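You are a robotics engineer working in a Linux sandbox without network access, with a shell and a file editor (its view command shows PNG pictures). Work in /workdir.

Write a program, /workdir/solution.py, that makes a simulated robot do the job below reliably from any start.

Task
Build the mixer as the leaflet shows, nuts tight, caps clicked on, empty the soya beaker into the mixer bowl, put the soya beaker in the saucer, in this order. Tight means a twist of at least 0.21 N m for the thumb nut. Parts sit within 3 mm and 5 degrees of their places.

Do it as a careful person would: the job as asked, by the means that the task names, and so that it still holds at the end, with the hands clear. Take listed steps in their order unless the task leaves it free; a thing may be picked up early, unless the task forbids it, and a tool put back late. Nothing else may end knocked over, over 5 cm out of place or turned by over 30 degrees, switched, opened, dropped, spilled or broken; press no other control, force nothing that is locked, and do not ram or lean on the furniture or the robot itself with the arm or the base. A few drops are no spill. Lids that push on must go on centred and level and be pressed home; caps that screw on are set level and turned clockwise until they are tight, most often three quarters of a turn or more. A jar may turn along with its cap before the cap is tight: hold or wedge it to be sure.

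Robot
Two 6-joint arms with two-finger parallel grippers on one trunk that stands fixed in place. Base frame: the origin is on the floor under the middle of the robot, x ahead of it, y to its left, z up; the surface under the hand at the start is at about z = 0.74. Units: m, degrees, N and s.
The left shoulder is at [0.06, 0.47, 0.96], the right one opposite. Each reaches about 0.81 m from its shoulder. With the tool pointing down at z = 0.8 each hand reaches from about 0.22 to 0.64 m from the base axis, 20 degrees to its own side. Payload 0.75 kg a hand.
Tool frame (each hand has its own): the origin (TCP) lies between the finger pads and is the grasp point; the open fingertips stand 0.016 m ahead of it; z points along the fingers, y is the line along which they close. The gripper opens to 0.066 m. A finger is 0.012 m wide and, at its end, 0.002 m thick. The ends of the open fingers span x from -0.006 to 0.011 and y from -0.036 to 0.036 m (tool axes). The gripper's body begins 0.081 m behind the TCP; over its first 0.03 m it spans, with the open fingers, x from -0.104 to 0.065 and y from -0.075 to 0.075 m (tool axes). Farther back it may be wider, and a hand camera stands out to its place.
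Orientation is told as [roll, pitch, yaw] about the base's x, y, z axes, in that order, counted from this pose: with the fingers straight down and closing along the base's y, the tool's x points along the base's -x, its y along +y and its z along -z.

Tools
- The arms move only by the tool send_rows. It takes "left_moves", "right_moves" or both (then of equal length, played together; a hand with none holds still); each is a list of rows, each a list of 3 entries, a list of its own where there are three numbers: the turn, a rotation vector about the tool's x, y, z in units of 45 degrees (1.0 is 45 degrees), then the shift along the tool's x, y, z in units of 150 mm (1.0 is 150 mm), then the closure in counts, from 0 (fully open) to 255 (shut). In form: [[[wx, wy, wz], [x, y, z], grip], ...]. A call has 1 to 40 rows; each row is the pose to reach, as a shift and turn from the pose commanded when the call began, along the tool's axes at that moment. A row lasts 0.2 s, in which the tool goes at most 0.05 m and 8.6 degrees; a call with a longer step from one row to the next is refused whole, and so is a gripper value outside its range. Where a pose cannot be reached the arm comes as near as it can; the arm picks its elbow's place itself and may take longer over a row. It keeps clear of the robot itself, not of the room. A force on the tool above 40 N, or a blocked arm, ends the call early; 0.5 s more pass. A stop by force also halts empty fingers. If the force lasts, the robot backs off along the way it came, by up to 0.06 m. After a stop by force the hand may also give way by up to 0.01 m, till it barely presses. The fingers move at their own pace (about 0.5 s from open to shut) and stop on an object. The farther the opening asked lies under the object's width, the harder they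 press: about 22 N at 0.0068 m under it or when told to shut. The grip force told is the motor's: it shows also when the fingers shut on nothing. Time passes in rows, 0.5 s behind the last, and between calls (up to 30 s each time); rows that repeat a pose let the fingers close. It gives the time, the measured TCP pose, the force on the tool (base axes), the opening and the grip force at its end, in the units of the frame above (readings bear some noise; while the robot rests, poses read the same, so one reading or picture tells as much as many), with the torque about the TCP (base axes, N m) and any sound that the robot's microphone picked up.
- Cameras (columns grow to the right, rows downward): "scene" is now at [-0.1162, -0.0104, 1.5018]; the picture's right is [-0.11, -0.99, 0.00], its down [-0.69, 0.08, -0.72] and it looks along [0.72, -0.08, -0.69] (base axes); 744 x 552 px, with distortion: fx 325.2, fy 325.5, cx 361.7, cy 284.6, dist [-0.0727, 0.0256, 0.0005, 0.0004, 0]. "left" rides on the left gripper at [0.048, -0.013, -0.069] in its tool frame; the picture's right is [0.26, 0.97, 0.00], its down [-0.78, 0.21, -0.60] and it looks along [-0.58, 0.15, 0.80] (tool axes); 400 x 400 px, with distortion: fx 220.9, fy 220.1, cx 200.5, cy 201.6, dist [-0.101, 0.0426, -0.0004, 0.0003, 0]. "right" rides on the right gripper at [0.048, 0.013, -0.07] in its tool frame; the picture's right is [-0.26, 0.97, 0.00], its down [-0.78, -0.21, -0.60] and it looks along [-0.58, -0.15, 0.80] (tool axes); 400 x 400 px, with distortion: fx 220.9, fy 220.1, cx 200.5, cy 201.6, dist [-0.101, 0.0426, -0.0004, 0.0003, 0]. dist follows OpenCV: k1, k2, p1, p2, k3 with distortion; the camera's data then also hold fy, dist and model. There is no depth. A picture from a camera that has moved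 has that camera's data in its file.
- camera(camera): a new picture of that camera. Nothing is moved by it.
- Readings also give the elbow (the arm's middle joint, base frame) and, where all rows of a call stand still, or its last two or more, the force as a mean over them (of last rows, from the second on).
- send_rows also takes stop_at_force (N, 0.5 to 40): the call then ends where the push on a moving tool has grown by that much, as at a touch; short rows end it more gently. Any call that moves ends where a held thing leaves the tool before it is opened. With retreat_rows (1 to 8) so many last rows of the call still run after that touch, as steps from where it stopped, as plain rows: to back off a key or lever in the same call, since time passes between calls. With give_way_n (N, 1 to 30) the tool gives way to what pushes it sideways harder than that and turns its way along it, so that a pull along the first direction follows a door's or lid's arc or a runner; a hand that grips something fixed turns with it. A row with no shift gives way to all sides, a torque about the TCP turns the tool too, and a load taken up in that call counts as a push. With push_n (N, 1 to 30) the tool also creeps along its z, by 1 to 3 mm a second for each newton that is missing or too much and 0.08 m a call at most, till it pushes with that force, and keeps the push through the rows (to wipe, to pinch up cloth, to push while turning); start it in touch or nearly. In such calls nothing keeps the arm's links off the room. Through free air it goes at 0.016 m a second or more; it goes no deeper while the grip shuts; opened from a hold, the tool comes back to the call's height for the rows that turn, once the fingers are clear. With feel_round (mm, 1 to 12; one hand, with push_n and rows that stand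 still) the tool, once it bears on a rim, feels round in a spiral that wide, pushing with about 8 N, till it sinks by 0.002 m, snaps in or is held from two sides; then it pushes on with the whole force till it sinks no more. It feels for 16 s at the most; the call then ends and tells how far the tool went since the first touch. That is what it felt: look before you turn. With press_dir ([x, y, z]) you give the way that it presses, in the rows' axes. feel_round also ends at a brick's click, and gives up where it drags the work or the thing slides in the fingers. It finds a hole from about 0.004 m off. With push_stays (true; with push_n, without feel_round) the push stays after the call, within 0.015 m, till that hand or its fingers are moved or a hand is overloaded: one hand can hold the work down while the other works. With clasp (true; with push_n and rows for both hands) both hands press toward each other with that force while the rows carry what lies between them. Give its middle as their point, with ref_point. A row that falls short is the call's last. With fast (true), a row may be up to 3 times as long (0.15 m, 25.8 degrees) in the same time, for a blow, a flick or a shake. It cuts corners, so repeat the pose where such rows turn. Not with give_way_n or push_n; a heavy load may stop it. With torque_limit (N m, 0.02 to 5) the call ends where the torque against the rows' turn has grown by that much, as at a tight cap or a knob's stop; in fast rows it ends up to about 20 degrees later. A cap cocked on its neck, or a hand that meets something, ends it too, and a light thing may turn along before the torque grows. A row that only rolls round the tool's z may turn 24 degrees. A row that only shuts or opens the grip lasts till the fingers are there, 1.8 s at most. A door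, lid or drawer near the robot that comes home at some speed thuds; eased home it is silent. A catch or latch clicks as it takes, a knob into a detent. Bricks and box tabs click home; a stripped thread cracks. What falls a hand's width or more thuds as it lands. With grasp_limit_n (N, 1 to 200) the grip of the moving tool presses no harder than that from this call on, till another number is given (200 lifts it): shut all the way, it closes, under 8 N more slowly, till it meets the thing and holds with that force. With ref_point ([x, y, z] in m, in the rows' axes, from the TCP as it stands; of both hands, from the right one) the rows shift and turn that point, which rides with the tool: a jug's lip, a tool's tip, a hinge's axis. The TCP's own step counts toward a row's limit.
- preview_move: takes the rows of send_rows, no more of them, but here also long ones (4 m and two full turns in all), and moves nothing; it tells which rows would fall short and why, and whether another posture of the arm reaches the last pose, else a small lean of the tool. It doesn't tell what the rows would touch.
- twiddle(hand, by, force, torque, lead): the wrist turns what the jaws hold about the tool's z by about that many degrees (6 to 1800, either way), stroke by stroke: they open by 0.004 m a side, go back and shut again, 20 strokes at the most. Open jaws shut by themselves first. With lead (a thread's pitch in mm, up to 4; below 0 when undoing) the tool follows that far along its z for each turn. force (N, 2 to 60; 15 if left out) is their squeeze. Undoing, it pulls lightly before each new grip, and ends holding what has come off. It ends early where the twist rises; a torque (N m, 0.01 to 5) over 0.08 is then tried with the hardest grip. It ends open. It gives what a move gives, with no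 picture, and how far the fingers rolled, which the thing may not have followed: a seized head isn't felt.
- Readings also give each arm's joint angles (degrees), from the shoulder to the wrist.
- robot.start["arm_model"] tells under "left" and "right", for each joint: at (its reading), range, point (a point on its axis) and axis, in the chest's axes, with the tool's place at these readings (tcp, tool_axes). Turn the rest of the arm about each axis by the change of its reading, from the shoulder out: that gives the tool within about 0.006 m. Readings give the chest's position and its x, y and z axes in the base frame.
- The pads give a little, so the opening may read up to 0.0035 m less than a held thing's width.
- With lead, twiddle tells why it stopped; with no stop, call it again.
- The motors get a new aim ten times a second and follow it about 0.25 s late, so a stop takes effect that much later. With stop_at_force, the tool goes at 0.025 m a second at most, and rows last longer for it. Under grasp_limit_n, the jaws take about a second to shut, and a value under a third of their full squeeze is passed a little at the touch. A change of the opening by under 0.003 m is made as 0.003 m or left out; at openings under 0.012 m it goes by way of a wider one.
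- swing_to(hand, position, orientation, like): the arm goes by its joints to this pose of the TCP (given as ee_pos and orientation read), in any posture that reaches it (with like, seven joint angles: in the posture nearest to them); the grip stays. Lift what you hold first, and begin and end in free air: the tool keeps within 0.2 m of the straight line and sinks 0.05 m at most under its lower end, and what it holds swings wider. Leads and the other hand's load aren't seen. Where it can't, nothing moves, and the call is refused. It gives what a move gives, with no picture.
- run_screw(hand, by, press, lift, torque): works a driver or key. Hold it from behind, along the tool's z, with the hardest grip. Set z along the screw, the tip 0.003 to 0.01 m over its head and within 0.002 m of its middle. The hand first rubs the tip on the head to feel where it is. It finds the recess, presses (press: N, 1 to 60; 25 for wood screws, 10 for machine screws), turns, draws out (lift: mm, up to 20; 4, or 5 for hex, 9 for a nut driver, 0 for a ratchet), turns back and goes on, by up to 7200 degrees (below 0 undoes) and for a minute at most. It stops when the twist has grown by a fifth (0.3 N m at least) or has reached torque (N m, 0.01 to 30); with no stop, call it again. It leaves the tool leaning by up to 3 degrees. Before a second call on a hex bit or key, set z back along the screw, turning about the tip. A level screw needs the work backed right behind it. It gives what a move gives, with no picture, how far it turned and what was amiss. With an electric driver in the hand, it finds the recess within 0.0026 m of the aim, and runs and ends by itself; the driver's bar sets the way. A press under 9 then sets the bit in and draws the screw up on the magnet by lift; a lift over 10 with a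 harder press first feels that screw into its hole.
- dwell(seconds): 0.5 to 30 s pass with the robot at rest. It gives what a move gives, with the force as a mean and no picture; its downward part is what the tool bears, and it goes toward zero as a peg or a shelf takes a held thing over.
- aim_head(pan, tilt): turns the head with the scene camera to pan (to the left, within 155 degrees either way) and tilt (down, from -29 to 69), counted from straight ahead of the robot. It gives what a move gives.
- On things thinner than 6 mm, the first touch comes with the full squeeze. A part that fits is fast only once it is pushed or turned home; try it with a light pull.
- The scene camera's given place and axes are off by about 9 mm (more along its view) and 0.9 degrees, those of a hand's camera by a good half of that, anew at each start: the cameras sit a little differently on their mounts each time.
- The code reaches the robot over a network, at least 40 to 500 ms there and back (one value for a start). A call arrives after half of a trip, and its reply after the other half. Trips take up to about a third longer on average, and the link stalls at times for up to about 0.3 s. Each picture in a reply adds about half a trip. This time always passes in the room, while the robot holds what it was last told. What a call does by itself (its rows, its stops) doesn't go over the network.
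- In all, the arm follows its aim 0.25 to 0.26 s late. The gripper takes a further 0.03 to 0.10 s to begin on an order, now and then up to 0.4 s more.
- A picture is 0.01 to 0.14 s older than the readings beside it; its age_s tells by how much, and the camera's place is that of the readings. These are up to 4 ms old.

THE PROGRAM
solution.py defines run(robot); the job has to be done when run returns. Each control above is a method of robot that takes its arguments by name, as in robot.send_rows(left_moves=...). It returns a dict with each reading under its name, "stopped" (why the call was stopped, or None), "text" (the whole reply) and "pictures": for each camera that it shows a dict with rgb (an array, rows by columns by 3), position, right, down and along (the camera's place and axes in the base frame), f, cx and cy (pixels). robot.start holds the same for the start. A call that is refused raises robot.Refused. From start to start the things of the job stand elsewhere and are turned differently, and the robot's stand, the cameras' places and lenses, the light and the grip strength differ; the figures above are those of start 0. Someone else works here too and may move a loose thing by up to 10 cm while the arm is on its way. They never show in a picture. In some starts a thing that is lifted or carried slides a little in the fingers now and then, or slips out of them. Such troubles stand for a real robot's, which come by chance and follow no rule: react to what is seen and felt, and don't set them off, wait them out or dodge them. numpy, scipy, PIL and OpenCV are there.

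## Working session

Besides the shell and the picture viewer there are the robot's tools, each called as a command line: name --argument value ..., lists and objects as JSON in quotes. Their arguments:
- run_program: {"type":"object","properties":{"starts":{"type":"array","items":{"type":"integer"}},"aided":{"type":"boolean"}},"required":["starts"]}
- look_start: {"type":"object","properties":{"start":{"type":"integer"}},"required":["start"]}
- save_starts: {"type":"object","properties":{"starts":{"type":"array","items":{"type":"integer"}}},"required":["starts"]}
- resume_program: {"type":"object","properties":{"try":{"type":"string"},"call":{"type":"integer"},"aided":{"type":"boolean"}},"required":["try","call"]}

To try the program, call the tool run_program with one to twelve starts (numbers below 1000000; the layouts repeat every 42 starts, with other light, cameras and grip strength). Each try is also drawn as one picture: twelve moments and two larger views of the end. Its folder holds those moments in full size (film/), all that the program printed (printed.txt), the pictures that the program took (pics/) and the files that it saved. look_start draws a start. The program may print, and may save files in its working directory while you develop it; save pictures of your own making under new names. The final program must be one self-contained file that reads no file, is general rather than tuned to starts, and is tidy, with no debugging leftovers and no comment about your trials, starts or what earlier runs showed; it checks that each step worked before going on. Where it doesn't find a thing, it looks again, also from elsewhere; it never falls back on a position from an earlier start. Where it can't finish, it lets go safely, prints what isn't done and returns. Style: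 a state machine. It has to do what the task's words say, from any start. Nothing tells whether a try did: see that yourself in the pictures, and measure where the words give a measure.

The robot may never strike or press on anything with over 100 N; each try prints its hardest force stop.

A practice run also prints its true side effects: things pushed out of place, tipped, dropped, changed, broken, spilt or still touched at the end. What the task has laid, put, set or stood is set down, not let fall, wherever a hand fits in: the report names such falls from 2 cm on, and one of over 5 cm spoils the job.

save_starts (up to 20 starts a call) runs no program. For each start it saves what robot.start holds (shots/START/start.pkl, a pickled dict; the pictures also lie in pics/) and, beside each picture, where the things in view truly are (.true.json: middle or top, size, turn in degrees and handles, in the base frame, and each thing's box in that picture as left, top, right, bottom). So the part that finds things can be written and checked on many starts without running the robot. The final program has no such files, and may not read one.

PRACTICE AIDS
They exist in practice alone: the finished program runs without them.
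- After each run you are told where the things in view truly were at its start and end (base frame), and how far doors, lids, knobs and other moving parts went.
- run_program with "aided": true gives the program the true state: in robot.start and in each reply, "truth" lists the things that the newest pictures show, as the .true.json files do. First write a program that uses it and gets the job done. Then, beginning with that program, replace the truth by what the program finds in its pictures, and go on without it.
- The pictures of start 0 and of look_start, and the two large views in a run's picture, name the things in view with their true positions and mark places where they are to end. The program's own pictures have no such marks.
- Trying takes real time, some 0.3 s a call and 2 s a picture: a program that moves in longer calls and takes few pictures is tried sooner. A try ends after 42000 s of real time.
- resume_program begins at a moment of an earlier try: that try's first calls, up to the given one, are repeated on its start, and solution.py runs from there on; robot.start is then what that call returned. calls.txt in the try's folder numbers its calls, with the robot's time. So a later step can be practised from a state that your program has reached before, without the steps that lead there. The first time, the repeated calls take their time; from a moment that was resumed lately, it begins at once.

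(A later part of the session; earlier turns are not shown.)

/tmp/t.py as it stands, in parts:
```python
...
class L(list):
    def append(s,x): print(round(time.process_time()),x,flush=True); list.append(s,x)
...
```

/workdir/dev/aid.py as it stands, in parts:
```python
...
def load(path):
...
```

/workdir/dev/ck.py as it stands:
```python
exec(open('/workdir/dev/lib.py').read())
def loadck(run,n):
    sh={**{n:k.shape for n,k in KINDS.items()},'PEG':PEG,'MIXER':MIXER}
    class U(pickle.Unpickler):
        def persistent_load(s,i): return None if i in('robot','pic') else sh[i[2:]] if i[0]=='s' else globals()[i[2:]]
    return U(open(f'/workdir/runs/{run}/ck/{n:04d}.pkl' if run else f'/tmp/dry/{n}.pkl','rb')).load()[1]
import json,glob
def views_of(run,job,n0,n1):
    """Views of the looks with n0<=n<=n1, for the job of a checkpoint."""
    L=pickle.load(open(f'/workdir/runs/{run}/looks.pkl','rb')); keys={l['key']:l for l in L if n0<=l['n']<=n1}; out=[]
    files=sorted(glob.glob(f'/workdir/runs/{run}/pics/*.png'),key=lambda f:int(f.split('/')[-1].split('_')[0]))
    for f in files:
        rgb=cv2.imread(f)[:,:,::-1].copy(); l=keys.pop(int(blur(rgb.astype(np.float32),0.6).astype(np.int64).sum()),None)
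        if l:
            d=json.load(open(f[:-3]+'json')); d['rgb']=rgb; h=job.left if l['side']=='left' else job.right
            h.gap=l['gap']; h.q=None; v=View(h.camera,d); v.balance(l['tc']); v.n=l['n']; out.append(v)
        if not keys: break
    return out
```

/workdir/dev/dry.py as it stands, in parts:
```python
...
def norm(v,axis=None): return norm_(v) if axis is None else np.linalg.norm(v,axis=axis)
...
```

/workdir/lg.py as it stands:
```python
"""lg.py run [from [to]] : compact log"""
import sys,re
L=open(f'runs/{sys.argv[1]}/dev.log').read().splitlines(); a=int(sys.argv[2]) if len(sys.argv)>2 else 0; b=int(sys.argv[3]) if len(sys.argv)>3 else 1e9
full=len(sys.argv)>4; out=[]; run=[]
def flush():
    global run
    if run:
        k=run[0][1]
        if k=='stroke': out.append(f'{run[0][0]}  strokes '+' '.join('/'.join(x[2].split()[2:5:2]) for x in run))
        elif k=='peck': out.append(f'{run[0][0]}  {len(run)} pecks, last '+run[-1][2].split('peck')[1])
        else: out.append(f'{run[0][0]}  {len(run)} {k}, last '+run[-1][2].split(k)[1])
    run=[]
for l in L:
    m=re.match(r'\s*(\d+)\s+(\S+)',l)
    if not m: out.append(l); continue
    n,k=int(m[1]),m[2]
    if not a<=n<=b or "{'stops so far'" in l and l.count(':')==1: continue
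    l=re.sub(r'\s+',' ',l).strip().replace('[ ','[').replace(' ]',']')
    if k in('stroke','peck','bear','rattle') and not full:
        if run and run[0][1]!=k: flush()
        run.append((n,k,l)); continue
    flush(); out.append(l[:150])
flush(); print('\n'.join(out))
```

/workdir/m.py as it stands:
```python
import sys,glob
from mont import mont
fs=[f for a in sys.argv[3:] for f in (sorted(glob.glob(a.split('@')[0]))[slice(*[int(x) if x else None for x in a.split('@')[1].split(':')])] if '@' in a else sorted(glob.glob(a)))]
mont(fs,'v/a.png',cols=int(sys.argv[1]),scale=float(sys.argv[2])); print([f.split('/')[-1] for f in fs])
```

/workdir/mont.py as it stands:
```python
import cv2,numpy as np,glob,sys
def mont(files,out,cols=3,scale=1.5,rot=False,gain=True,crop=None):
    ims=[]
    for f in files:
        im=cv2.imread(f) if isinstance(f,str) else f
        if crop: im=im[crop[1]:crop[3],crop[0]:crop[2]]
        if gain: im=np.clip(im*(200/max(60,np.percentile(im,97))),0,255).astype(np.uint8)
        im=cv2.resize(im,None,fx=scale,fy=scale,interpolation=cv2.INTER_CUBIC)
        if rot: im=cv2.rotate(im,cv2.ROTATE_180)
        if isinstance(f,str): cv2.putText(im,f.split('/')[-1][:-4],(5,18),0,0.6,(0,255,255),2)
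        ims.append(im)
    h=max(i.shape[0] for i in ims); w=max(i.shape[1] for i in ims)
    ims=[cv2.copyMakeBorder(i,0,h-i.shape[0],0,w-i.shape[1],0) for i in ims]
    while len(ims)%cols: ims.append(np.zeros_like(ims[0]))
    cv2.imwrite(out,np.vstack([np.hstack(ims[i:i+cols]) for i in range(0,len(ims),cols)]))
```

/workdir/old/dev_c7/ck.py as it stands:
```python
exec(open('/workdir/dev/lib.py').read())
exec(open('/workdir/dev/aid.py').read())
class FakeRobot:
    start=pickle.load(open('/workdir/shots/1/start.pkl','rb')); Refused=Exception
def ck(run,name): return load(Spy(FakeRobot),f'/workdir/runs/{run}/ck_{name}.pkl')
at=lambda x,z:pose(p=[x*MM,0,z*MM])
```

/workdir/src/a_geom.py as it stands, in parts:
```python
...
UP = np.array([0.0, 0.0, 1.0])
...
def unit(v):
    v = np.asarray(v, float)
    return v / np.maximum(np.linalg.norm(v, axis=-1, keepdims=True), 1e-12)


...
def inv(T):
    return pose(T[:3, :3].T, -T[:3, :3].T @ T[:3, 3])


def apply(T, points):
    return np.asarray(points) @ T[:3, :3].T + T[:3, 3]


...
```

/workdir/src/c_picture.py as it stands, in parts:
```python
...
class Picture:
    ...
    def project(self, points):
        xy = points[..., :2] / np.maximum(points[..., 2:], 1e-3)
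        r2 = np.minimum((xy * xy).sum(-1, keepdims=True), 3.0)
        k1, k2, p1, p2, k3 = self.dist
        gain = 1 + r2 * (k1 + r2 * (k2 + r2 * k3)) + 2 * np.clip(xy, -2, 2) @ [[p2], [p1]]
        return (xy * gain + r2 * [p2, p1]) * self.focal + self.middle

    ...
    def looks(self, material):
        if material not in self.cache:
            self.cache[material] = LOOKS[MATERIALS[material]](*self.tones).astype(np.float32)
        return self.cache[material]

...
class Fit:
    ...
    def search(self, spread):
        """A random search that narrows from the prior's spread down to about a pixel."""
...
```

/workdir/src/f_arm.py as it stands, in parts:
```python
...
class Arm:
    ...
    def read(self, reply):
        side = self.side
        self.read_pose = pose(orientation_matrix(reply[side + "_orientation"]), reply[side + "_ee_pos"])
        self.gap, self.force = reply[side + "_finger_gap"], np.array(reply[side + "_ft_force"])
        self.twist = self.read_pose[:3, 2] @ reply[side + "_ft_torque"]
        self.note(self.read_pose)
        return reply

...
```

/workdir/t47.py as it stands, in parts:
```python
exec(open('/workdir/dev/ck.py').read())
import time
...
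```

View /workdir/v/a.png

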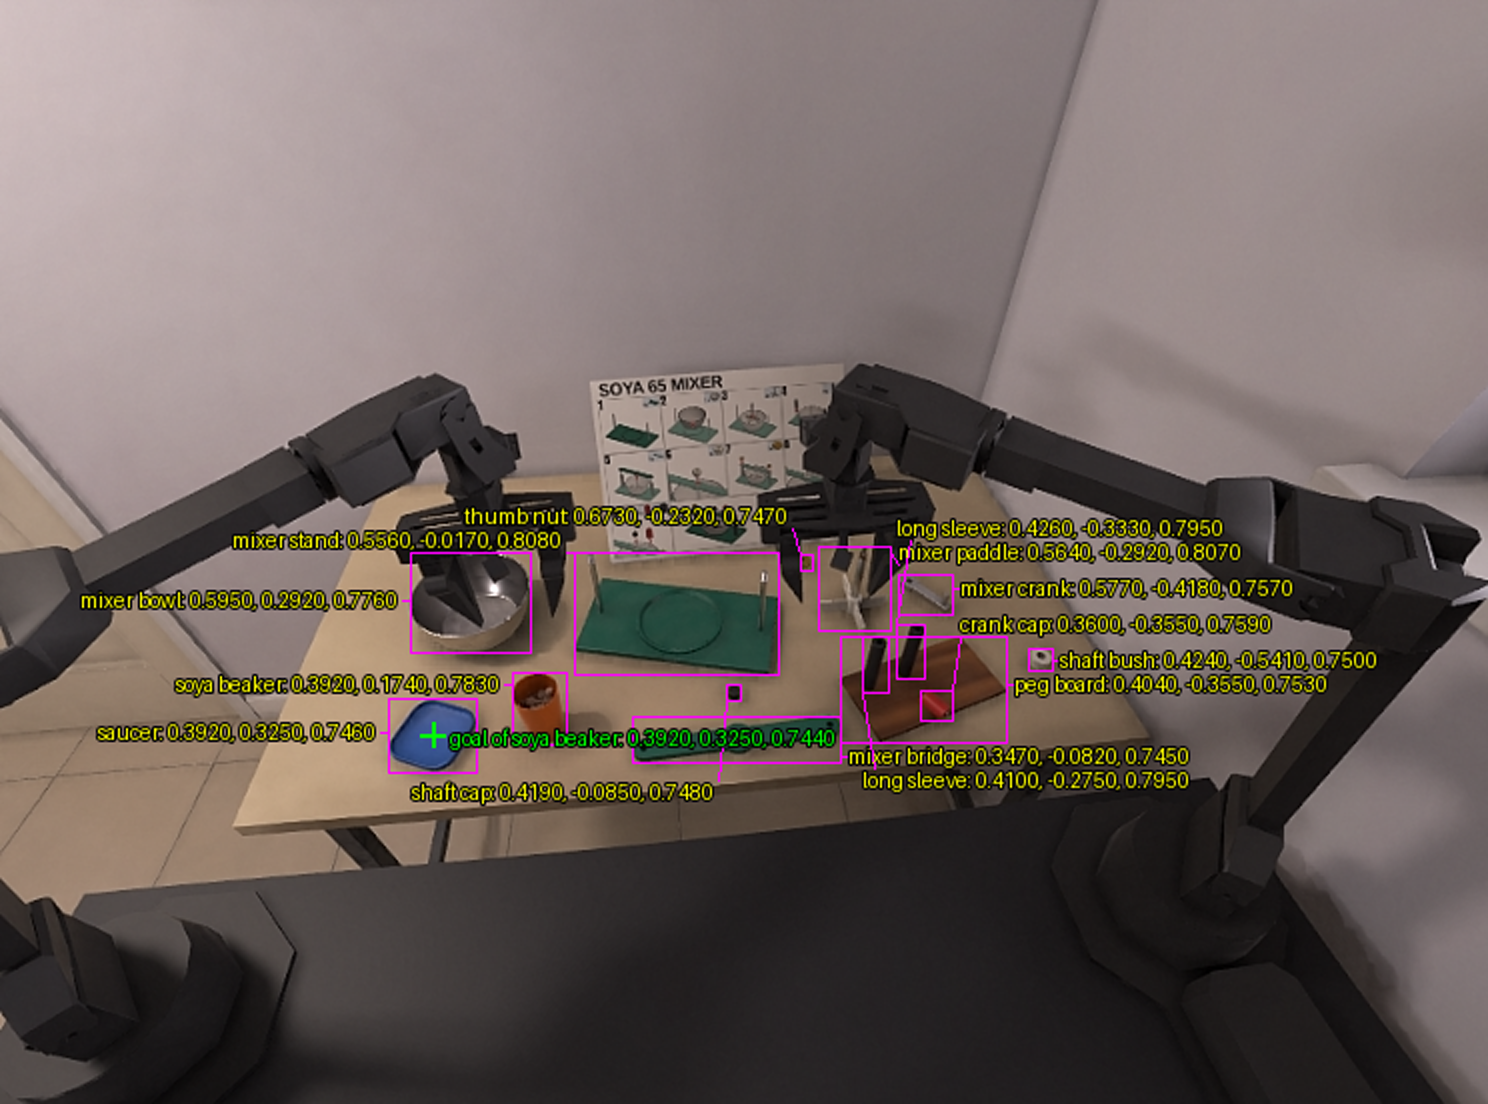

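```bash
cd /workdir && ls runs | head -20; for r in runs/001* runs/002* runs/003* runs/004*; do echo $r $(ls $r/pics | wc -l); done; python m.py 4 0.9 $(ls runs/001*/pics/*right.png runs/001*/pics/*left.png runs/002*/pics/*right.png | head -12)
```

```text
002_start1
005_start0
006_start0
007_start0
007_start1
008_start1
009_start1
010_start1
011_start1
012_start1
013_start1
014_start1
014_start17
014_start7
014_start8
015_start1
015_start7
016_start1
016_start7
017_start17
runs/001* 0
runs/002_start1 6
runs/003* 0
runs/004* 0
['000_right.png']ls: cannot access 'runs/001*/pics': No such file or directory
ls: cannot access 'runs/003*/pics': No such file or directory
ls: cannot access 'runs/004*/pics': No such file or directory
ls: cannot access 'runs/001*/pics/*right.png': No such file or directory
ls: cannot access 'runs/001*/pics/*left.png': No such file or directory
```

View /workdir/v/a.png

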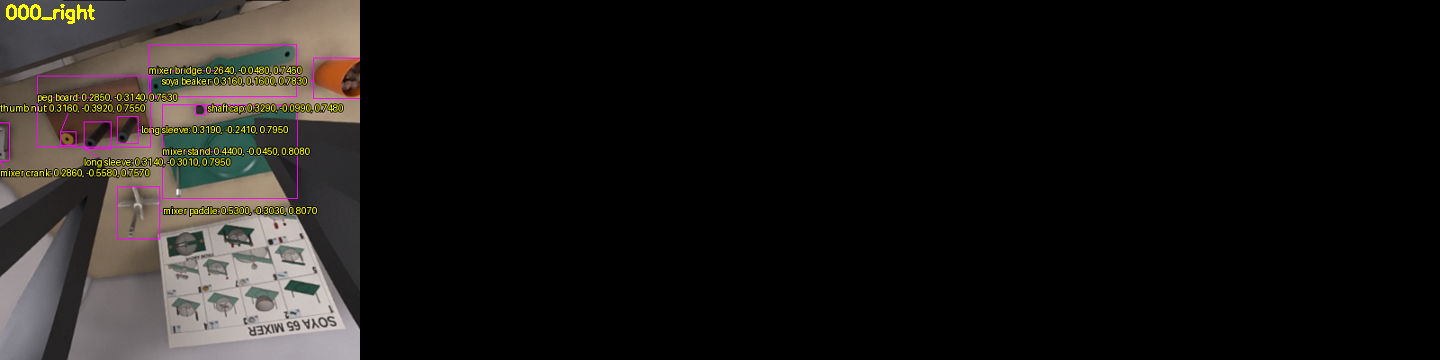

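```bash
cd /workdir && ls runs/005_start0/pics | head -30; python m.py 4 0.95 $(ls runs/005_start0/pics/*.png | grep -v 000_ | head -8)
```

```text
000_left.json
000_left.png
000_right.json
000_right.png
000_scene.json
000_scene.png
004_scene.json
004_scene.png
006_right.json
006_right.png
009_right.json
009_right.png
011_right.json
011_right.png
['004_scene.png', '006_right.png', '009_right.png', '011_right.png']
```

View /workdir/v/a.png

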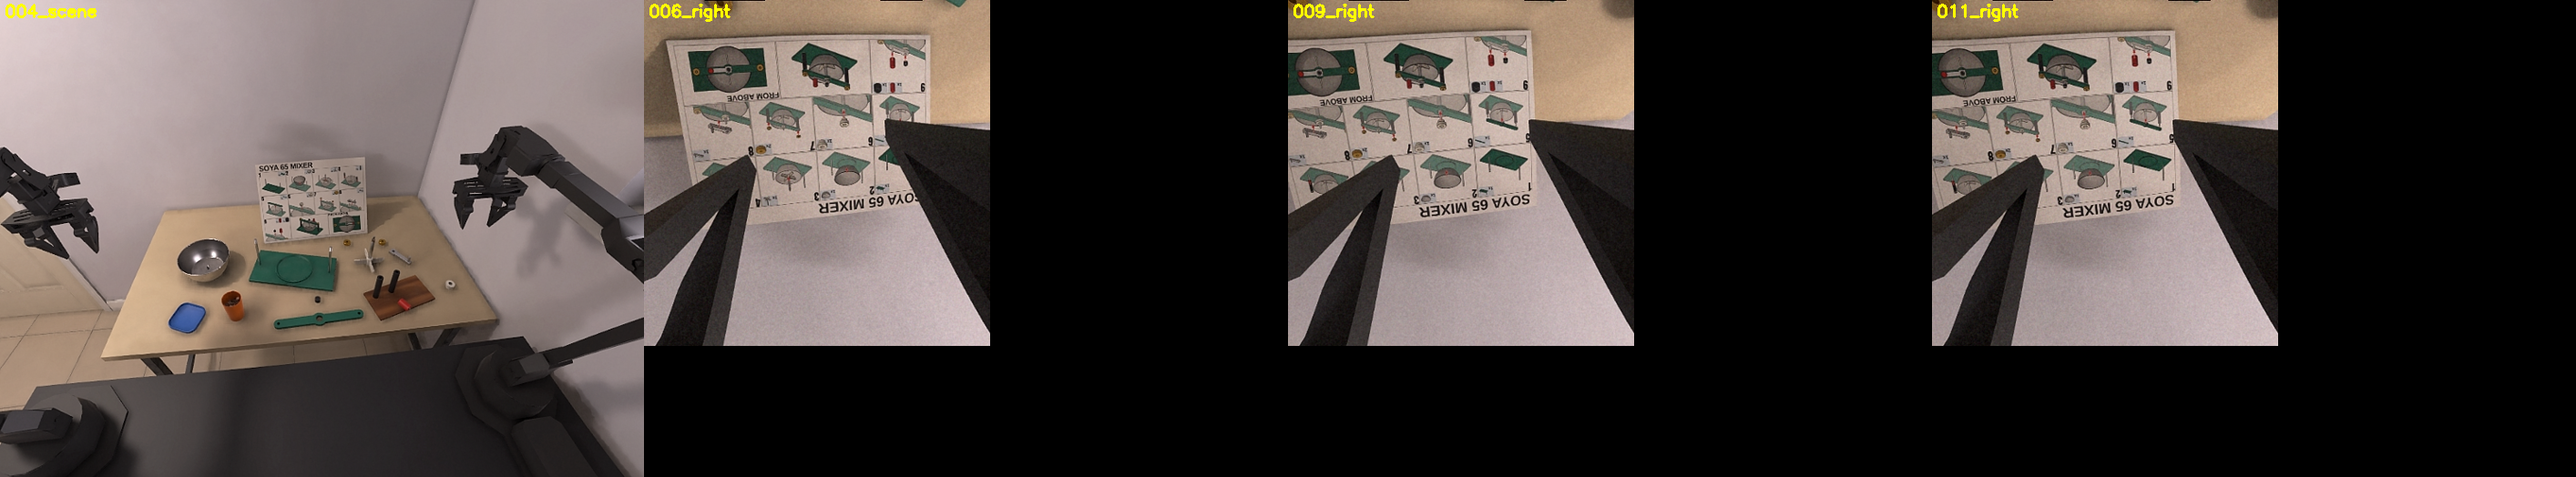

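```bash
cd /workdir && python - <<'E'
import glob,re,collections
D=collections.defaultdict(list)
for f in sorted(glob.glob('runs/0[45]*/dev.log')):
    L=open(f).read().split('\n')
    for i,l in enumerate(L):
        m=re.search(r'pick (.+?) (left|right) cost \S+ lean (\d+) w (\d+)',l)
        if m:
            for k in L[i+1:i+6]:
                g=re.search(r'gap (\S+) in hand \[(.+?)\] turn \[(.+?)\]',k)
                if g:
                    slip=any('slipped' in x for x in L[i+1:i+9])
                    D[m[1],m[4]].append('%s l%s g%s [%s]%s'%(f[5:8]+f[14:16],m[3],g[1],' '.join(g[2].split()),' SLIP'*slip)); break
for k in [('nut','28'),('bush','30'),('shaft cap','18'),('crank cap','21')]:
    print(k); print('; '.join(D[k][-26:]))
E
grep -h "slipped" runs/0[45]*/dev.log
```

```text
('nut', '28')
05171 l15 g25.1 [-0.5 0.1 1.]; 05171 l0 g26.9 [-1.3 -0.7 2.8]; 05176 l15 g27.0 [0.3 0.2 0.4]; 05176 l0 g26.9 [-3.2 -0.2 1.]; 05485 l15 g26.2 [0.2 0.1 0.7]; 05485 l0 g25.0 [-1.5 -0.5 2.4]; 05488 l0 g24.8 [-1.5 -0.4 1.1]; 05488 l0 g26.4 [-0.5 -0.5 2.6]; 05488 l0 g24.8 [-2.4 -0.3 1.6] SLIP; 05488 l0 g26.8 [-0.1 -0.1 3.1]; 05488 l0 g26.4 [-1.5 -0.2 1.7]; 05489 l0 g24.8 [-4.5 -1. 0.8]; 05489 l0 g26.9 [-2.2 -1.1 1.7]; 05489 l0 g24.8 [-2.4 -1.3 1.1] SLIP; 05489 l30 g26.9 [-0.7 -1. 1.1]; 05494 l15 g25.3 [-0. -0.2 -0.1]; 05494 l0 g27.0 [-2.3 -0.7 1.3]; 05494 l0 g25.0 [-2.7 -0.6 1.1]
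('bush', '30')
05171 l15 g28.8 [0.8 0. -0.3]; 05176 l0 g28.5 [0.7 0.5 0.8]; 05176 l0 g27.4 [-0.6 0.8 -0.9]; 05485 l0 g28.1 [-0.8 0.2 -0.2]; 05488 l15 g28.0 [-0.2 0.4 1.]; 05489 l0 g27.9 [1.5 -0.7 -1.1]; 05494 l15 g26.5 [-1.5 0.1 -0.5]
('shaft cap', '18')
0460/ l0 g16.8 [-1.7 -0.2 0.6]; 05171 l0 g16.5 [-0.6 -0.2 1.5]; 05176 l0 g17.1 [0.1 0.4 1.6]; 05485 l0 g16.8 [0.6 -0.1 0.6]; 05485 l0 g16.8 [-0.9 0.1 0.5]; 05489 l0 g16.7 [-0.7 -0.7 0.6]
('crank cap', '21')
05176 l38 g20.5 [-1.5 0.8 -0.2]; 05485 l38 g21.1 [0.7 0.5 -0.9]; 05494 l15 g21.0 [1.2 0.2 -0.7]
  295 SETBACK the paddle slipped out of the fingers fetch/pick_up/check
  504 SETBACK the nut slipped out of the fingers fit/approach/travel/check
  647 SETBACK the nut slipped out of the fingers fit/approach/travel/check
```

```bash
cd /workdir && cat src/f_arm.py
```

```text
# ---------------------------------------------------------------------------
# The arms: kinematics, and moves that allow for the joints' play
# ---------------------------------------------------------------------------

class Setback(Exception):
    """A step did not work as meant; the state machine decides how to go on."""


class NoViewpoint(Setback):
    """There is no place from which to look at something."""


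class NoWay(Setback):
    """No way was found to take or move a thing."""


def orientation_matrix(roll_pitch_yaw):
    return Rotation.from_euler("xyz", roll_pitch_yaw, degrees=True).as_matrix() @ TOOL_DOWN


def raised(T, height):
    return T + np.outer([0, 0, height, 0], [0, 0, 0, 1])


def within(miss, allowed):
    return norm(miss[:2]) < allowed[0] and (np.abs(miss) < allowed).all()


class Arm:
    UPPER, CRANKED, FOREARM, HAND = 0.30585, 11.227 * DEG, 0.3, 0.1998
    LOWEST = np.radians([-120, -95, 14, -150, 18, -168])
    HIGHEST = np.radians([120, 67, 165, 150, 120, 168])
    EASY = np.radians([[-90, -60, 50, -60, 45, -110], [90, 50, 140, 60, 110, 110], [30, 20, 20, 60, 20, 50]])
    OFFSETS = np.radians([1.0, 0.4, 0.5, 2.6, 2.0, 2.6])
    WANDER = np.radians([0.04, 0.04, 0.06, 0.08, 0.08, 0.08])
    SCATTER = np.radians([0.09, 0.13, 0.18, 0.13, 0.16, 0.13])
    LEARNABLE = np.radians([[0.8, 1.8, 3.0, 2.0, 2.0, 1.5], [0.1, 0.5, 0.3, 0.12, 0.15, 0.12]]).T
    STIFFNESS = np.array([130, 180, 180, 35, 35, 7.4])
    OPENING = 0.066

    def __init__(self, robot, estimator, side):
        self.robot, self.estimator, self.side = robot, estimator, side
        self.sign = 1 if side == "right" else -1
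        self.shoulder = np.array([0.06, -0.47 * self.sign, 0.96])
        self.errors = np.zeros(15)
        self.index = estimator.enrol(self, np.diag(np.r_[self.OFFSETS, self.WANDER, 0.005, 0.005, 0.001] ** 2))
        self.q = None
        self.read(robot.start)
        self.command = self.q.copy()
        self.learnt, self.doubt = np.zeros((6, 2)), np.tile(np.diag([25.0, 0.5]), (6, 1, 1))
        self.grip, self.held, self.stopped, self.clicked = 0, None, None, False

    # Kinematics. Joint vectors are readings; poses are true ones, as far as the filter knows.

    def chain(self, q):
        """The nominal tool pose, and each joint's axis and a point on it."""
        turret = rot_z(q[0])
        elbow = self.shoulder + (turret @ rot_y(q[1] + self.CRANKED))[:, 2] * self.UPPER
        forearm = turret @ rot_y(q[1] + q[2])
        wrist = elbow + forearm[:, 2] * self.FOREARM
        rolled = forearm @ rot_z(q[3])
        R = rolled @ rot_y(q[4]) @ rot_z(q[5])
        axes = np.array([UP, turret[:, 1], turret[:, 1], forearm[:, 2], rolled[:, 1], R[:, 2]])
        points = np.array([self.shoulder, self.shoulder, elbow, wrist, wrist, wrist])
        return pose(R, wrist + R[:, 2] * self.HAND), axes, points

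    def inverse(self, T):
        """The nominal joint angles for a tool pose, or for an array of them."""
        w = T[..., :3, 3] - T[..., :3, 2] * self.HAND - self.shoulder
        a, b, d = self.UPPER, self.FOREARM, np.linalg.norm(w, axis=-1)
        lift = np.arccos(np.clip((a * a + d * d - b * b) / (2 * a * d), -1, 1))
        bend = np.arccos(np.clip((d * d - a * a - b * b) / (2 * a * b), -1, 1))
        q1, q2 = np.arctan2(w[..., 1], w[..., 0]), np.arccos(w[..., 2] / d) - lift - self.CRANKED
        q3 = bend + self.CRANKED
        c1, s1, c, s = (f(angle)[..., None] for angle in (q1, q2 + q3) for f in (np.cos, np.sin))
        outward, y = c1 * T[..., 0, :3] + s1 * T[..., 1, :3], c1 * T[..., 1, :3] - s1 * T[..., 0, :3]
        x, z = c * outward - s * T[..., 2, :3], s * outward + c * T[..., 2, :3]
        return np.stack([q1, q2, q3, np.arctan2(y[..., 2], x[..., 2]), np.arccos(np.clip(z[..., 2], -1, 1)),
                         np.arctan2(z[..., 1], -z[..., 0])], -1)

    def shift(self, step):
        self.errors += step

    def tool_at(self, q):
        T = self.chain(q + self.errors[:6] + self.errors[6:12])[0]
        T[:3, 3] += self.errors[12:]
        return T

    @property
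    def pose(self):
        return self.tool_at(self.q)

    def locate(self):
        _, axes, points = self.chain(self.q + self.errors[:6])
        twists = np.vstack([cross(points + self.errors[12:], axes).T, axes.T])
        J = self.estimator.locate()[1]
        J[:, self.index] = np.hstack([twists, twists, np.eye(6, 3)])
        return self.pose, J

    def readings_for(self, T):
        return self.inverse(T - pose(np.eye(3), self.errors[12:]) + np.eye(4)) - self.errors[:6] - self.errors[6:12]

    def solve(self, T, margin=0.0):
        """The readings at which the tool truly is at T, or None if it can't get there."""
        q = self.readings_for(T)
        return q if (q > self.LOWEST + margin).all() and (q < self.HIGHEST - margin).all() else None

    def strain(self, T):
        """How awkward tool poses are for the arm; infinite where they are out of reach."""
        q = self.readings_for(T)
        beyond = np.maximum(0, np.maximum(self.EASY[0] - q, q - self.EASY[1])) / self.EASY[2]
        reached = ((q > self.LOWEST + 2.5 * DEG) & (q < self.HIGHEST - 2.5 * DEG)).all(-1)
        return np.where(reached, (beyond ** 2).sum(-1), np.inf)

    # Readings

    def note(self, T):
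        """Takes in a read tool pose; the part of the arm's error that wanders fades with travel."""
        q = self.inverse(T)
        if self.q is not None:
            keep = np.exp(-norm(q - self.q) / (40 * DEG) - 0.01)
            wander = slice(self.index.start + 6, self.index.start + 12)
            self.errors[6:12] *= keep
            self.estimator.replace(wander, keep * np.eye(len(self.estimator.P))[wander])
            self.estimator.P[wander, wander] += (1 - keep ** 2) * np.diag(self.WANDER ** 2)
        self.q = q

    def read(self, reply):
        side = self.side
        self.read_pose = pose(orientation_matrix(reply[side + "_orientation"]), reply[side + "_ee_pos"])
        self.gap, self.force = reply[side + "_finger_gap"], np.array(reply[side + "_ft_force"])
        self.twist = self.read_pose[:3, 2] @ reply[side + "_ft_torque"]
        self.note(self.read_pose)
        return reply

    # Moves

    def play(self, q):
        """The middle and half the width of the band, counted from the command, in which the readings rest."""
        T, axes, points = self.chain(q)
        moment = 9 * (points[3] + T[:3, 2] * 0.085 - points)
        moment[1:3] += 7.75 * (points[2] - points[1:3]) + 4 * (points[3] - points[1:3])
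        load = (cross(moment, -UP) * axes).sum(1)
        sag = [0, 0.25, 0.4, 0, 0, 0] + load * [0, 0.14, 0, 0.45, 0.3, 0]
        half = [0.14, 0.5, 0.42, 0.15, 0.18, 0.15] + load * [0, 0.08, 0, 0, 0, 0]
        return sag * DEG + self.learnt[:, 0], half * DEG + self.learnt[:, 1]

    def learn_play(self, miss, sense, travel):
        """A small Kalman filter for each joint. The band's middle changes with the posture."""
        keep = np.exp(-travel / 0.25 - 0.002)
        self.doubt[:, 0, 0] += (1 - keep ** 2) * (25 - self.doubt[:, 0, 0])
        self.doubt[:, [0, 1], [1, 0]] *= keep
        dragged = (sense == 0) & (np.abs(miss) > 0.15 * DEG)
        sense = np.where(dragged, np.sign(miss), sense)
        h = np.column_stack([np.abs(sense), -sense])
        Ph = np.einsum("jab,jb->ja", self.doubt, h)
        gain = Ph / (1 + (h * Ph).sum(1, keepdims=True))
        self.doubt -= gain[:, :, None] * Ph[:, None]
        self.learnt = np.clip(self.learnt + gain * miss[:, None], -self.LEARNABLE, self.LEARNABLE)

    def commands_along(self, path):
        """Commands that make the readings follow path, where that ends, and which way each joint went last."""
        commands, last, sense = [], self.q, np.zeros(6)
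        for q in path:
            moving = np.abs(q - last) > 0.02 * DEG
            sense = np.where(moving, np.sign(q - last), sense)
            sag, half = self.play(q)
            if not commands:
                commands.append(last - sag + sense * half)
            last = np.where(moving, q, last)
            commands.append(last - sag + sense * half)
        return commands, last, sense

    def rows_for(self, commands):
        """Splits the commands into steps that a row may take."""
        steps, last = [], self.command
        for q in commands:
            count, load = 0, 1.0
            while load >= 1:
                count = int(max(count, 1) * load - 1e-9) + 1
                part = [last + (q - last) * k / count for k in range(count + 1)]
                tools = [self.chain(p)[0] for p in part]
                gaps = [pose_gap(a, b) for a, b in zip(tools, tools[1:])]
                turn = 8.3 * DEG if (q != last)[:5].any() else 23 * DEG
                load = max(max(norm(gap[:3]) / 0.048, norm(gap[3:]) / turn) for gap in gaps)
            steps += part[1:]
            last = q
        return steps

    def send(self, commands, **options):
        """Plays joint commands; returns the last reply."""
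        steps = self.rows_for(commands)
        while True:
            batch, steps = steps[:40], steps[40:]
            back = inv(self.chain(self.command)[0])
            rows = [[list(rot_log(D[:3, :3]) / (45 * DEG)), list(D[:3, 3] / 0.15), self.grip]
                    for D in (back @ self.chain(q)[0] for q in batch)]
            reply = self.read(self.robot.send_rows(**{self.side + "_moves": rows}, **options))
            self.command = batch[-1]
            self.clicked |= any(word in str(reply.get("heard")) for word in ("snap", "click"))
            self.stopped = reply["stopped"] or next((key for key in reply if "out of reach" in key), None)
            if self.stopped:
                self.command = self.q.copy()
            if self.stopped or not steps:
                return reply

    def follow(self, path, rest=3, contact=False, **options):
        """Moves along a path of readings and ends with the motors at ease. Free moves teach it the play."""
        travel = 0.4 * norm((path[-1] - self.q)[:5])
        if travel > 0.1:
            self.learnt[:, 0] *= 0.3
        commands, end, sense = self.commands_along(path)
        reply = self.send(commands + commands[-1:] * rest + [end - self.play(end)[0]], **options)
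        self.learn_play(*((0 * end, 0 * sense) if self.stopped or contact else (self.q - end, sense)), travel)
        return reply

    def ramp(self, command, rows, rest):
        return self.send([self.command + (command - self.command) * min(1, (k + 1) / rows) for k in range(rows + rest)])

    def relax(self, rows=1):
        """Takes the load off the motors where the arm stands."""
        return self.ramp(self.q - self.play(self.q)[0], rows, rows > 1)

    def bear(self, q, force, point):
        """Commands the posture q, and so far beyond it that a point of the tool pushes with the force."""
        torques = force @ self.levers(point)[:3]
        sag, half = self.play(q)
        return self.ramp(q - sag + np.clip(torques, -1, 1) * half + torques / self.STIFFNESS, 2, 2)

    def straight(self, goal, step=0.02, start=None):
        """Readings along the straight way to goal, or None."""
        start = self.pose if start is None else start
        gap = pose_gap(goal, start)
        count = int(max(norm(gap[:3]), norm(gap[3:]) * 0.2) / step) + 1
        path = [self.solve(nudged(start, gap * (k + 1) / count), -2 * DEG) for k in range(count)]
        if any(q is None for q in path):
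            return None
        return path if np.abs(np.diff([self.readings_for(start)] + path, axis=0)).max() < 30 * DEG else None

    def move(self, goal, step=0.02, **options):
        path = self.straight(goal, step)
        if path is None:
            raise Setback("a straight move is out of reach")
        return self.follow(path, **options)

    def levers(self, point):
        """How a point of the tool shifts, and how the tool turns, with each joint."""
        T, axes, points = self.chain(self.q + self.errors[:6])
        return np.vstack([cross(axes, apply(T, point) - points).T, axes.T])

    def miss(self, goal, point):
        return np.r_[apply(goal, point) - apply(self.pose, point), pose_gap(goal, self.pose)[3:]]

    def trim(self, miss, levers, allowed):
        """The change of readings that best makes up for a miss. Each joint that moves adds scatter."""
        miss, J = miss / allowed, levers / allowed[:, None]
        best = miss @ miss, np.zeros(6)
        for choice in range(1, 64):
            free, dq = [j for j in range(6) if choice >> j & 1], np.zeros(6)
            dq[free] = np.linalg.lstsq(J[:, free], miss, rcond=1e-3)[0]
            cost = norm(J @ dq - miss) ** 2 + 0.5 * norm((J * self.SCATTER)[:, free]) ** 2
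            if cost < best[0]:
                best = cost, dq
        return best[1]

    def settle(self, goal, point=(0, 0, 0), across=MM, along=2 * MM, lean=DEG, tries=5, hover=0.0):
        """Brings a point of the tool to its place in goal, or to where a dip by hover will take it there."""
        allowed = np.array([across, across, along, lean, lean, lean])
        for _ in range(tries):
            miss, levers = self.miss(goal, point), self.levers(point)
            if hover:
                shear = np.eye(6)
                shear[:2, 2] = -levers[:2, 1] / levers[2, 1]
                miss, levers = shear @ miss + np.eye(6)[2] * hover, shear @ levers
            dq = self.trim(miss, levers, allowed)
            if within(miss, allowed) or not dq.any():
                break
            self.follow([self.q + dq])
            if self.stopped:
                break

    def dip(self, point, depth):
        """Lowers a point of the tool by the shoulder alone, which bears lightly on whatever stops it."""
        step = -np.eye(6)[1] * depth / self.levers(point)[2, 1]
        self.follow([self.q + step / 2, self.q + step], 4, depth > 0)

    def set_grip(self, gap, rows=1, **options):
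        self.grip = int(np.clip(round(255 * (1 - gap / self.OPENING)), 0, 255))
        return self.send([self.command] * rows, **options)

    def swing(self, T):
        """A long move through free air that also puts the command at a known place."""
        angles = Rotation.from_matrix(T[:3, :3] @ TOOL_DOWN).as_euler("xyz", degrees=True)
        self.read(self.robot.swing_to(hand=self.side, position=list(T[:3, 3]), orientation=list(angles)))
        self.command = self.inverse(T)
```

```bash
cd /workdir && cat tr.py; python lg.py 054_start88 440 700 | cut -c1-150; python lg.py 054_start85 360 420;  python lg.py 054_start85 540 660
```

```text
"""tr.py run n0 n1 thing[:parent] ... : estimate relative to a reference thing, and the truth"""
exec(open('/workdir/dev/lib.py').read())
L=pickle.load(open(f'runs/{sys.argv[1]}/looks.pkl','rb')); a,b=int(sys.argv[2]),int(sys.argv[3]); step=int(os.environ.get('S',1))
f=lambda v:'[%s]'%' '.join('%.1f'%x for x in v)
def tru(l,n,near):
    c=[t for t in l['truth'] or [] if NAMES.get(t['name'])==n and 'centre' in t]
    return min(c,key=lambda t:norm(np.array(t['centre'])-near)) if c else None
for l in [l for l in L if a<=l['n']<=b][::step]:
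    out='%d'%l['n']
    for arg in sys.argv[4:]:
        n,ref=(arg.replace('_',' ').split(':')+['stand'])[:2]; R=[e for e in l['est'] if e[0]==ref][0][1]; rm=apply(R,KINDS[ref].shape.centre); tr=tru(l,ref,rm)
        es=[e for e in l['est'] if e[0]==n]
        if not es: continue
        e=min(es,key=lambda e:norm(e[1][:3,3]-rm)-e[2]); P=apply(e[1],KINDS[n].shape.corners); m=apply(e[1],KINDS[n].shape.centre); t=tru(l,n,m)
        out+=' | %s%s %s tilt%s yaw%.0f'%(n,'*'*e[2],f((m-rm)*1e3),f(e[1][:2,2]/DEG),heading(e[1][:,0])/DEG)
        if t and tr: out+=' T%s t%d y%d'%(f((np.array(t['centre'])-tr['centre'])*1e3),t['tilt'],t['yaw'])
    print(out,''.join(n[0].upper() if ok else n[0] for n,ok in l['seen'] if ok is not None))
445 let go at [-1.7 -1.9 -0.7] seen True [1. -0.5 -0.3]
445 == check_seat (fit the bridge) t 962
449 == fetch (fit the bush) t 970
453 make_out bush True 0.98 axis [-0. 0. 10.]
453 pick bush right cost 0.3 lean 15 w 30 [362.3 -606.2 750.] -> [423.8 -131.9 850.1]
462 gap 28.0 in hand [-0.2 0.4 1.] turn [-0.3 -0.1 -0.1]
462 == fit (fit the bush) t 996
471  1 pecks, last  off [0. 0.] at [-1.5 -2.4 36.2]
477  2 rattle, last  9.1 [-0.6 -0.5 3.1]
487 let go at [-1.8 -1.1 1.5] seen True [0.6 -0.7 1.]
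487 == check_seat (fit the bush) t 1056
491 == fetch (fit the nut) t 1063
491 pick nut right cost 0.2 lean 0 w 28 [436.6 -313.8 746.6] -> [524.5 -207.1 860.1]
503 gap 24.8 in hand [-2.4 -0.3 1.6] turn [1.1 -2.2 0.]
503 == fit (fit the nut) t 1088
504 !! row 9 (right hand): the held thing left the tool; the commanded pose is now the
504 SETBACK the nut slipped out of the fingers fit/approach/travel/check
504 == recover (fit the nut) t 1092
507 == seek (fit the nut) t 1097
514 find nut True 0.91 [411.1 -314.7 746.9]
514 == fetch (fit the nut) t 1111
516 look stand:False 0.36
518 make_out nut True 0.92 axis [0.9 1. 9.9]
518 pick nut right cost 0.3 lean 0 w 28 [410.9 -315.3 745.5] -> [526.2 -205.8 860.2]
531 gap 26.8 in hand [-0.1 -0.1 3.1] turn [0.4 0.3 -0.1]
531 == fit (fit the nut) t 1147
540  1 pecks, last  off [0. 0.] at [-0.5 -0.4 11.7]
545 let go at [0.2 0.5 6.6] seen True [0.9 0.1 0.7]
545 == check_seat (fit the nut) t 1173
549 == tighten_nut (fit the nut) t 1178
558  strokes 295/-0.04 294/-0.04 295/-0.01 294/-0.14 295/-0.03 295/-0.07 294/-0.03 115/0.22
631 final twist -0.42
635 == fetch (fit the nut) t 1386
635 pick nut right cost 0.1 lean 0 w 28 [449.7 -620.8 747.] -> [325.6 -56.7 860.4]
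648 gap 26.4 in hand [-1.5 -0.2 1.7] turn [1.4 -2.3 0.]
648 == fit (fit the nut) t 1412
658  8 pecks, last  off [0.7 -1.2] at [0.9 -1.9 15.3]
363  5 pecks, last  off [-1.1 -3.2] at [-0.5 -3.7 123.5]
382 SETBACK the sleeve does not find its way in fit
382 == recover (fit the sleeve) t 742
394 == fetch (fit the sleeve) t 764
394 pick sleeve right cost 0.0 lean 0 w 20 [449.8 -313.3 787.6] -> [502.2 -163.8 753.7]
404 gap 17.5 in hand [-0.3 0.9 -1.2] turn [-0.8 -0.2 -0.]
404 == fit (fit the sleeve) t 778
413  1 pecks, last  off [0. 0.] at [0.3 -0.4 117.6]
418  1 rattle, last  106.7 [1.4 0.5 98.8]
548  strokes 294/-0.07 294/-0.06 295/-0.03 295/0.02 295/-0.05 294/-0.07 294/-0.11 179/0.17
615 final twist -0.38
619 SETBACK the nut did not get tight tighten_nut
619 == recover (fit the nut) t 1208
622 == fetch (fit the nut) t 1212
630 == fit (fit the nut) t 1224
635 let go at [-0.4 -0.9 2.1] seen True [-0.1 -0.1 0.7]
635 == check_seat (fit the nut) t 1230
639 == tighten_nut (fit the nut) t 1236
649  strokes 6/0.31
651 final twist -0.40
655 == fetch (fit the nut) t 1262
```

```bash
cd /workdir && python tr.py 054_start88 648 700 nut; python tr.py 054_start88 531 545 nut;  python tr.py 054_start85 352 382 sleeve; python tr.py 054_start85 606 622 nut
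```

```text
648 | nut* [25.6 -490.1 -34.1] tilt[-2.4 0.9] yaw-44 T[30.0 -488.0 -29.0] t0 y-21 CN
650 | nut* [-101.5 95.2 103.0] tilt[-1.6 -2.2] yaw39 T[-102.0 92.0 107.0] t2 y62 BPBSN
652 | nut* [-99.0 76.9 95.2] tilt[-0.3 -0.6] yaw38 T[-99.0 74.0 100.0] t4 y62 BSPBSN
654 | nut* [-98.6 76.1 81.9] tilt[-0.4 -0.3] yaw38 T[-99.0 73.0 86.0] t5 y62 SBPBSN
660 | nut* [-99.7 73.8 76.6] tilt[0.3 0.8] yaw39 T[-100.0 71.0 81.0] t6 y63 SBPBSN
672 | nut* [-94.3 75.1 72.6] tilt[0.5 0.2] yaw39 T[-94.0 72.0 77.0] t4 y63 SBPBSN
681 | nut* [-97.9 75.3 75.5] tilt[0.6 0.1] yaw38 T[-98.0 72.0 80.0] t4 y63 SBPBSN
690 | nut* [-97.7 76.7 73.1] tilt[0.2 -1.0] yaw38 T[-97.0 74.0 77.0] t3 y64 SPBBSN
531 | nut* [-16.0 -185.2 -35.7] tilt[5.6 5.7] yaw0 T[-15.0 -185.0 -28.0] t179 y129 SN
533 | nut* [120.1 -54.0 99.9] tilt[-1.0 -1.0] yaw8 T[119.0 -54.0 107.0] t172 y136 SBPBSN
535 | nut* [98.4 -74.0 95.5] tilt[-0.0 0.0] yaw8 T[98.0 -74.0 103.0] t173 y136 SBPBSN
537 | nut* [101.4 -74.7 80.9] tilt[0.2 0.1] yaw8 T[100.0 -74.0 88.0] t173 y137 SBPBSN
545 | nut [101.0 -75.2 57.1] tilt[-0.1 -0.1] yaw-37 T[101.0 -74.0 65.0] t180 y135 SBPSN
354 | sleeve* [107.5 -66.7 120.2] tilt[-0.1 -0.4] yaw-3 T[106.0 -68.0 121.0] t1 y-101 BBBSS
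365 | sleeve* [101.3 -65.1 116.9] tilt[-0.0 0.5] yaw-3 T[100.0 -66.0 118.0] t0 y-101 BBBSS
373 | sleeve* [109.9 -61.6 116.1] tilt[-0.0 -0.3] yaw-3 T[109.0 -62.0 117.0] t1 y-101 BBBSS
382 | sleeve* [105.8 -66.9 118.1] tilt[-0.2 0.7] yaw-3 T[105.0 -68.0 119.0] t1 y-101 BBBSS
607 | nut [-105.8 68.2 56.1] tilt[3.0 0.4] yaw146 T[-103.0 70.0 59.0] t0 y141 N
608 | nut [-105.8 68.2 56.2] tilt[3.0 0.4] yaw146 T[-103.0 70.0 59.0] t0 y141 SSN
619 | nut [-105.7 68.2 58.5] tilt[2.9 0.4] yaw146 T[-103.0 70.0 58.0] t0 y-41 SBPSN
```

```bash
cd /workdir && cat > t48.py <<'E'
exec(open('/workdir/dev/ck.py').read())
tiles=[]
for run,ck,n0,n1 in [('054_start88',514,514,549),('054_start89',None,60,80),('054_start89',None,650,706)]:
    cks=sorted(int(f[:-4]) for f in os.listdir(f'runs/{run}/ck')); job=loadck(run,max(c for c in cks if c<=n0))
    L={l['n']:l for l in pickle.load(open(f'runs/{run}/looks.pkl','rb'))}
    for v in views_of(run,job,n0,n1):
        l=L[v.n]
        if 'nut' not in l['wanted'] and ('nut',True) not in l['seen']: continue
        es=[e for e in l['est'] if e[0]=='nut']
        if not es: continue
        e=min(es,key=lambda e:norm(e[1][:3,3]-l['cam'][:3,3])); c=apply(inv(l['cam']),apply(e[1],UP*0.007)); u=v.project(c[None])[0]; r=int(0.022*220/c[2])
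        im=cv2.getRectSubPix(np.clip(v.rgb*1.3,0,255).astype(np.uint8)[:,:,::-1].copy(),(2*r,2*r),tuple(map(float,u))); im=cv2.resize(im,(300,300),interpolation=cv2.INTER_CUBIC)
        ang=np.degrees(np.arccos(abs(unit(c)@(inv(l['cam'])@e[1])[:3,2])))
        cv2.putText(im,'%s %d a%d'%(run[-2:],v.n,ang),(3,18),0,.6,(0,255,255),2); tiles.append((ang,im))
tiles=[t for a,t in sorted(tiles,key=lambda t:-t[0])][:15]
while len(tiles)%5: tiles.append(tiles[0]*0)
cv2.imwrite('v/a.png',np.vstack([np.hstack(tiles[i:i+5]) for i in range(0,len(tiles),5)]))
E
python t48.py
```

```text
(no output)
```

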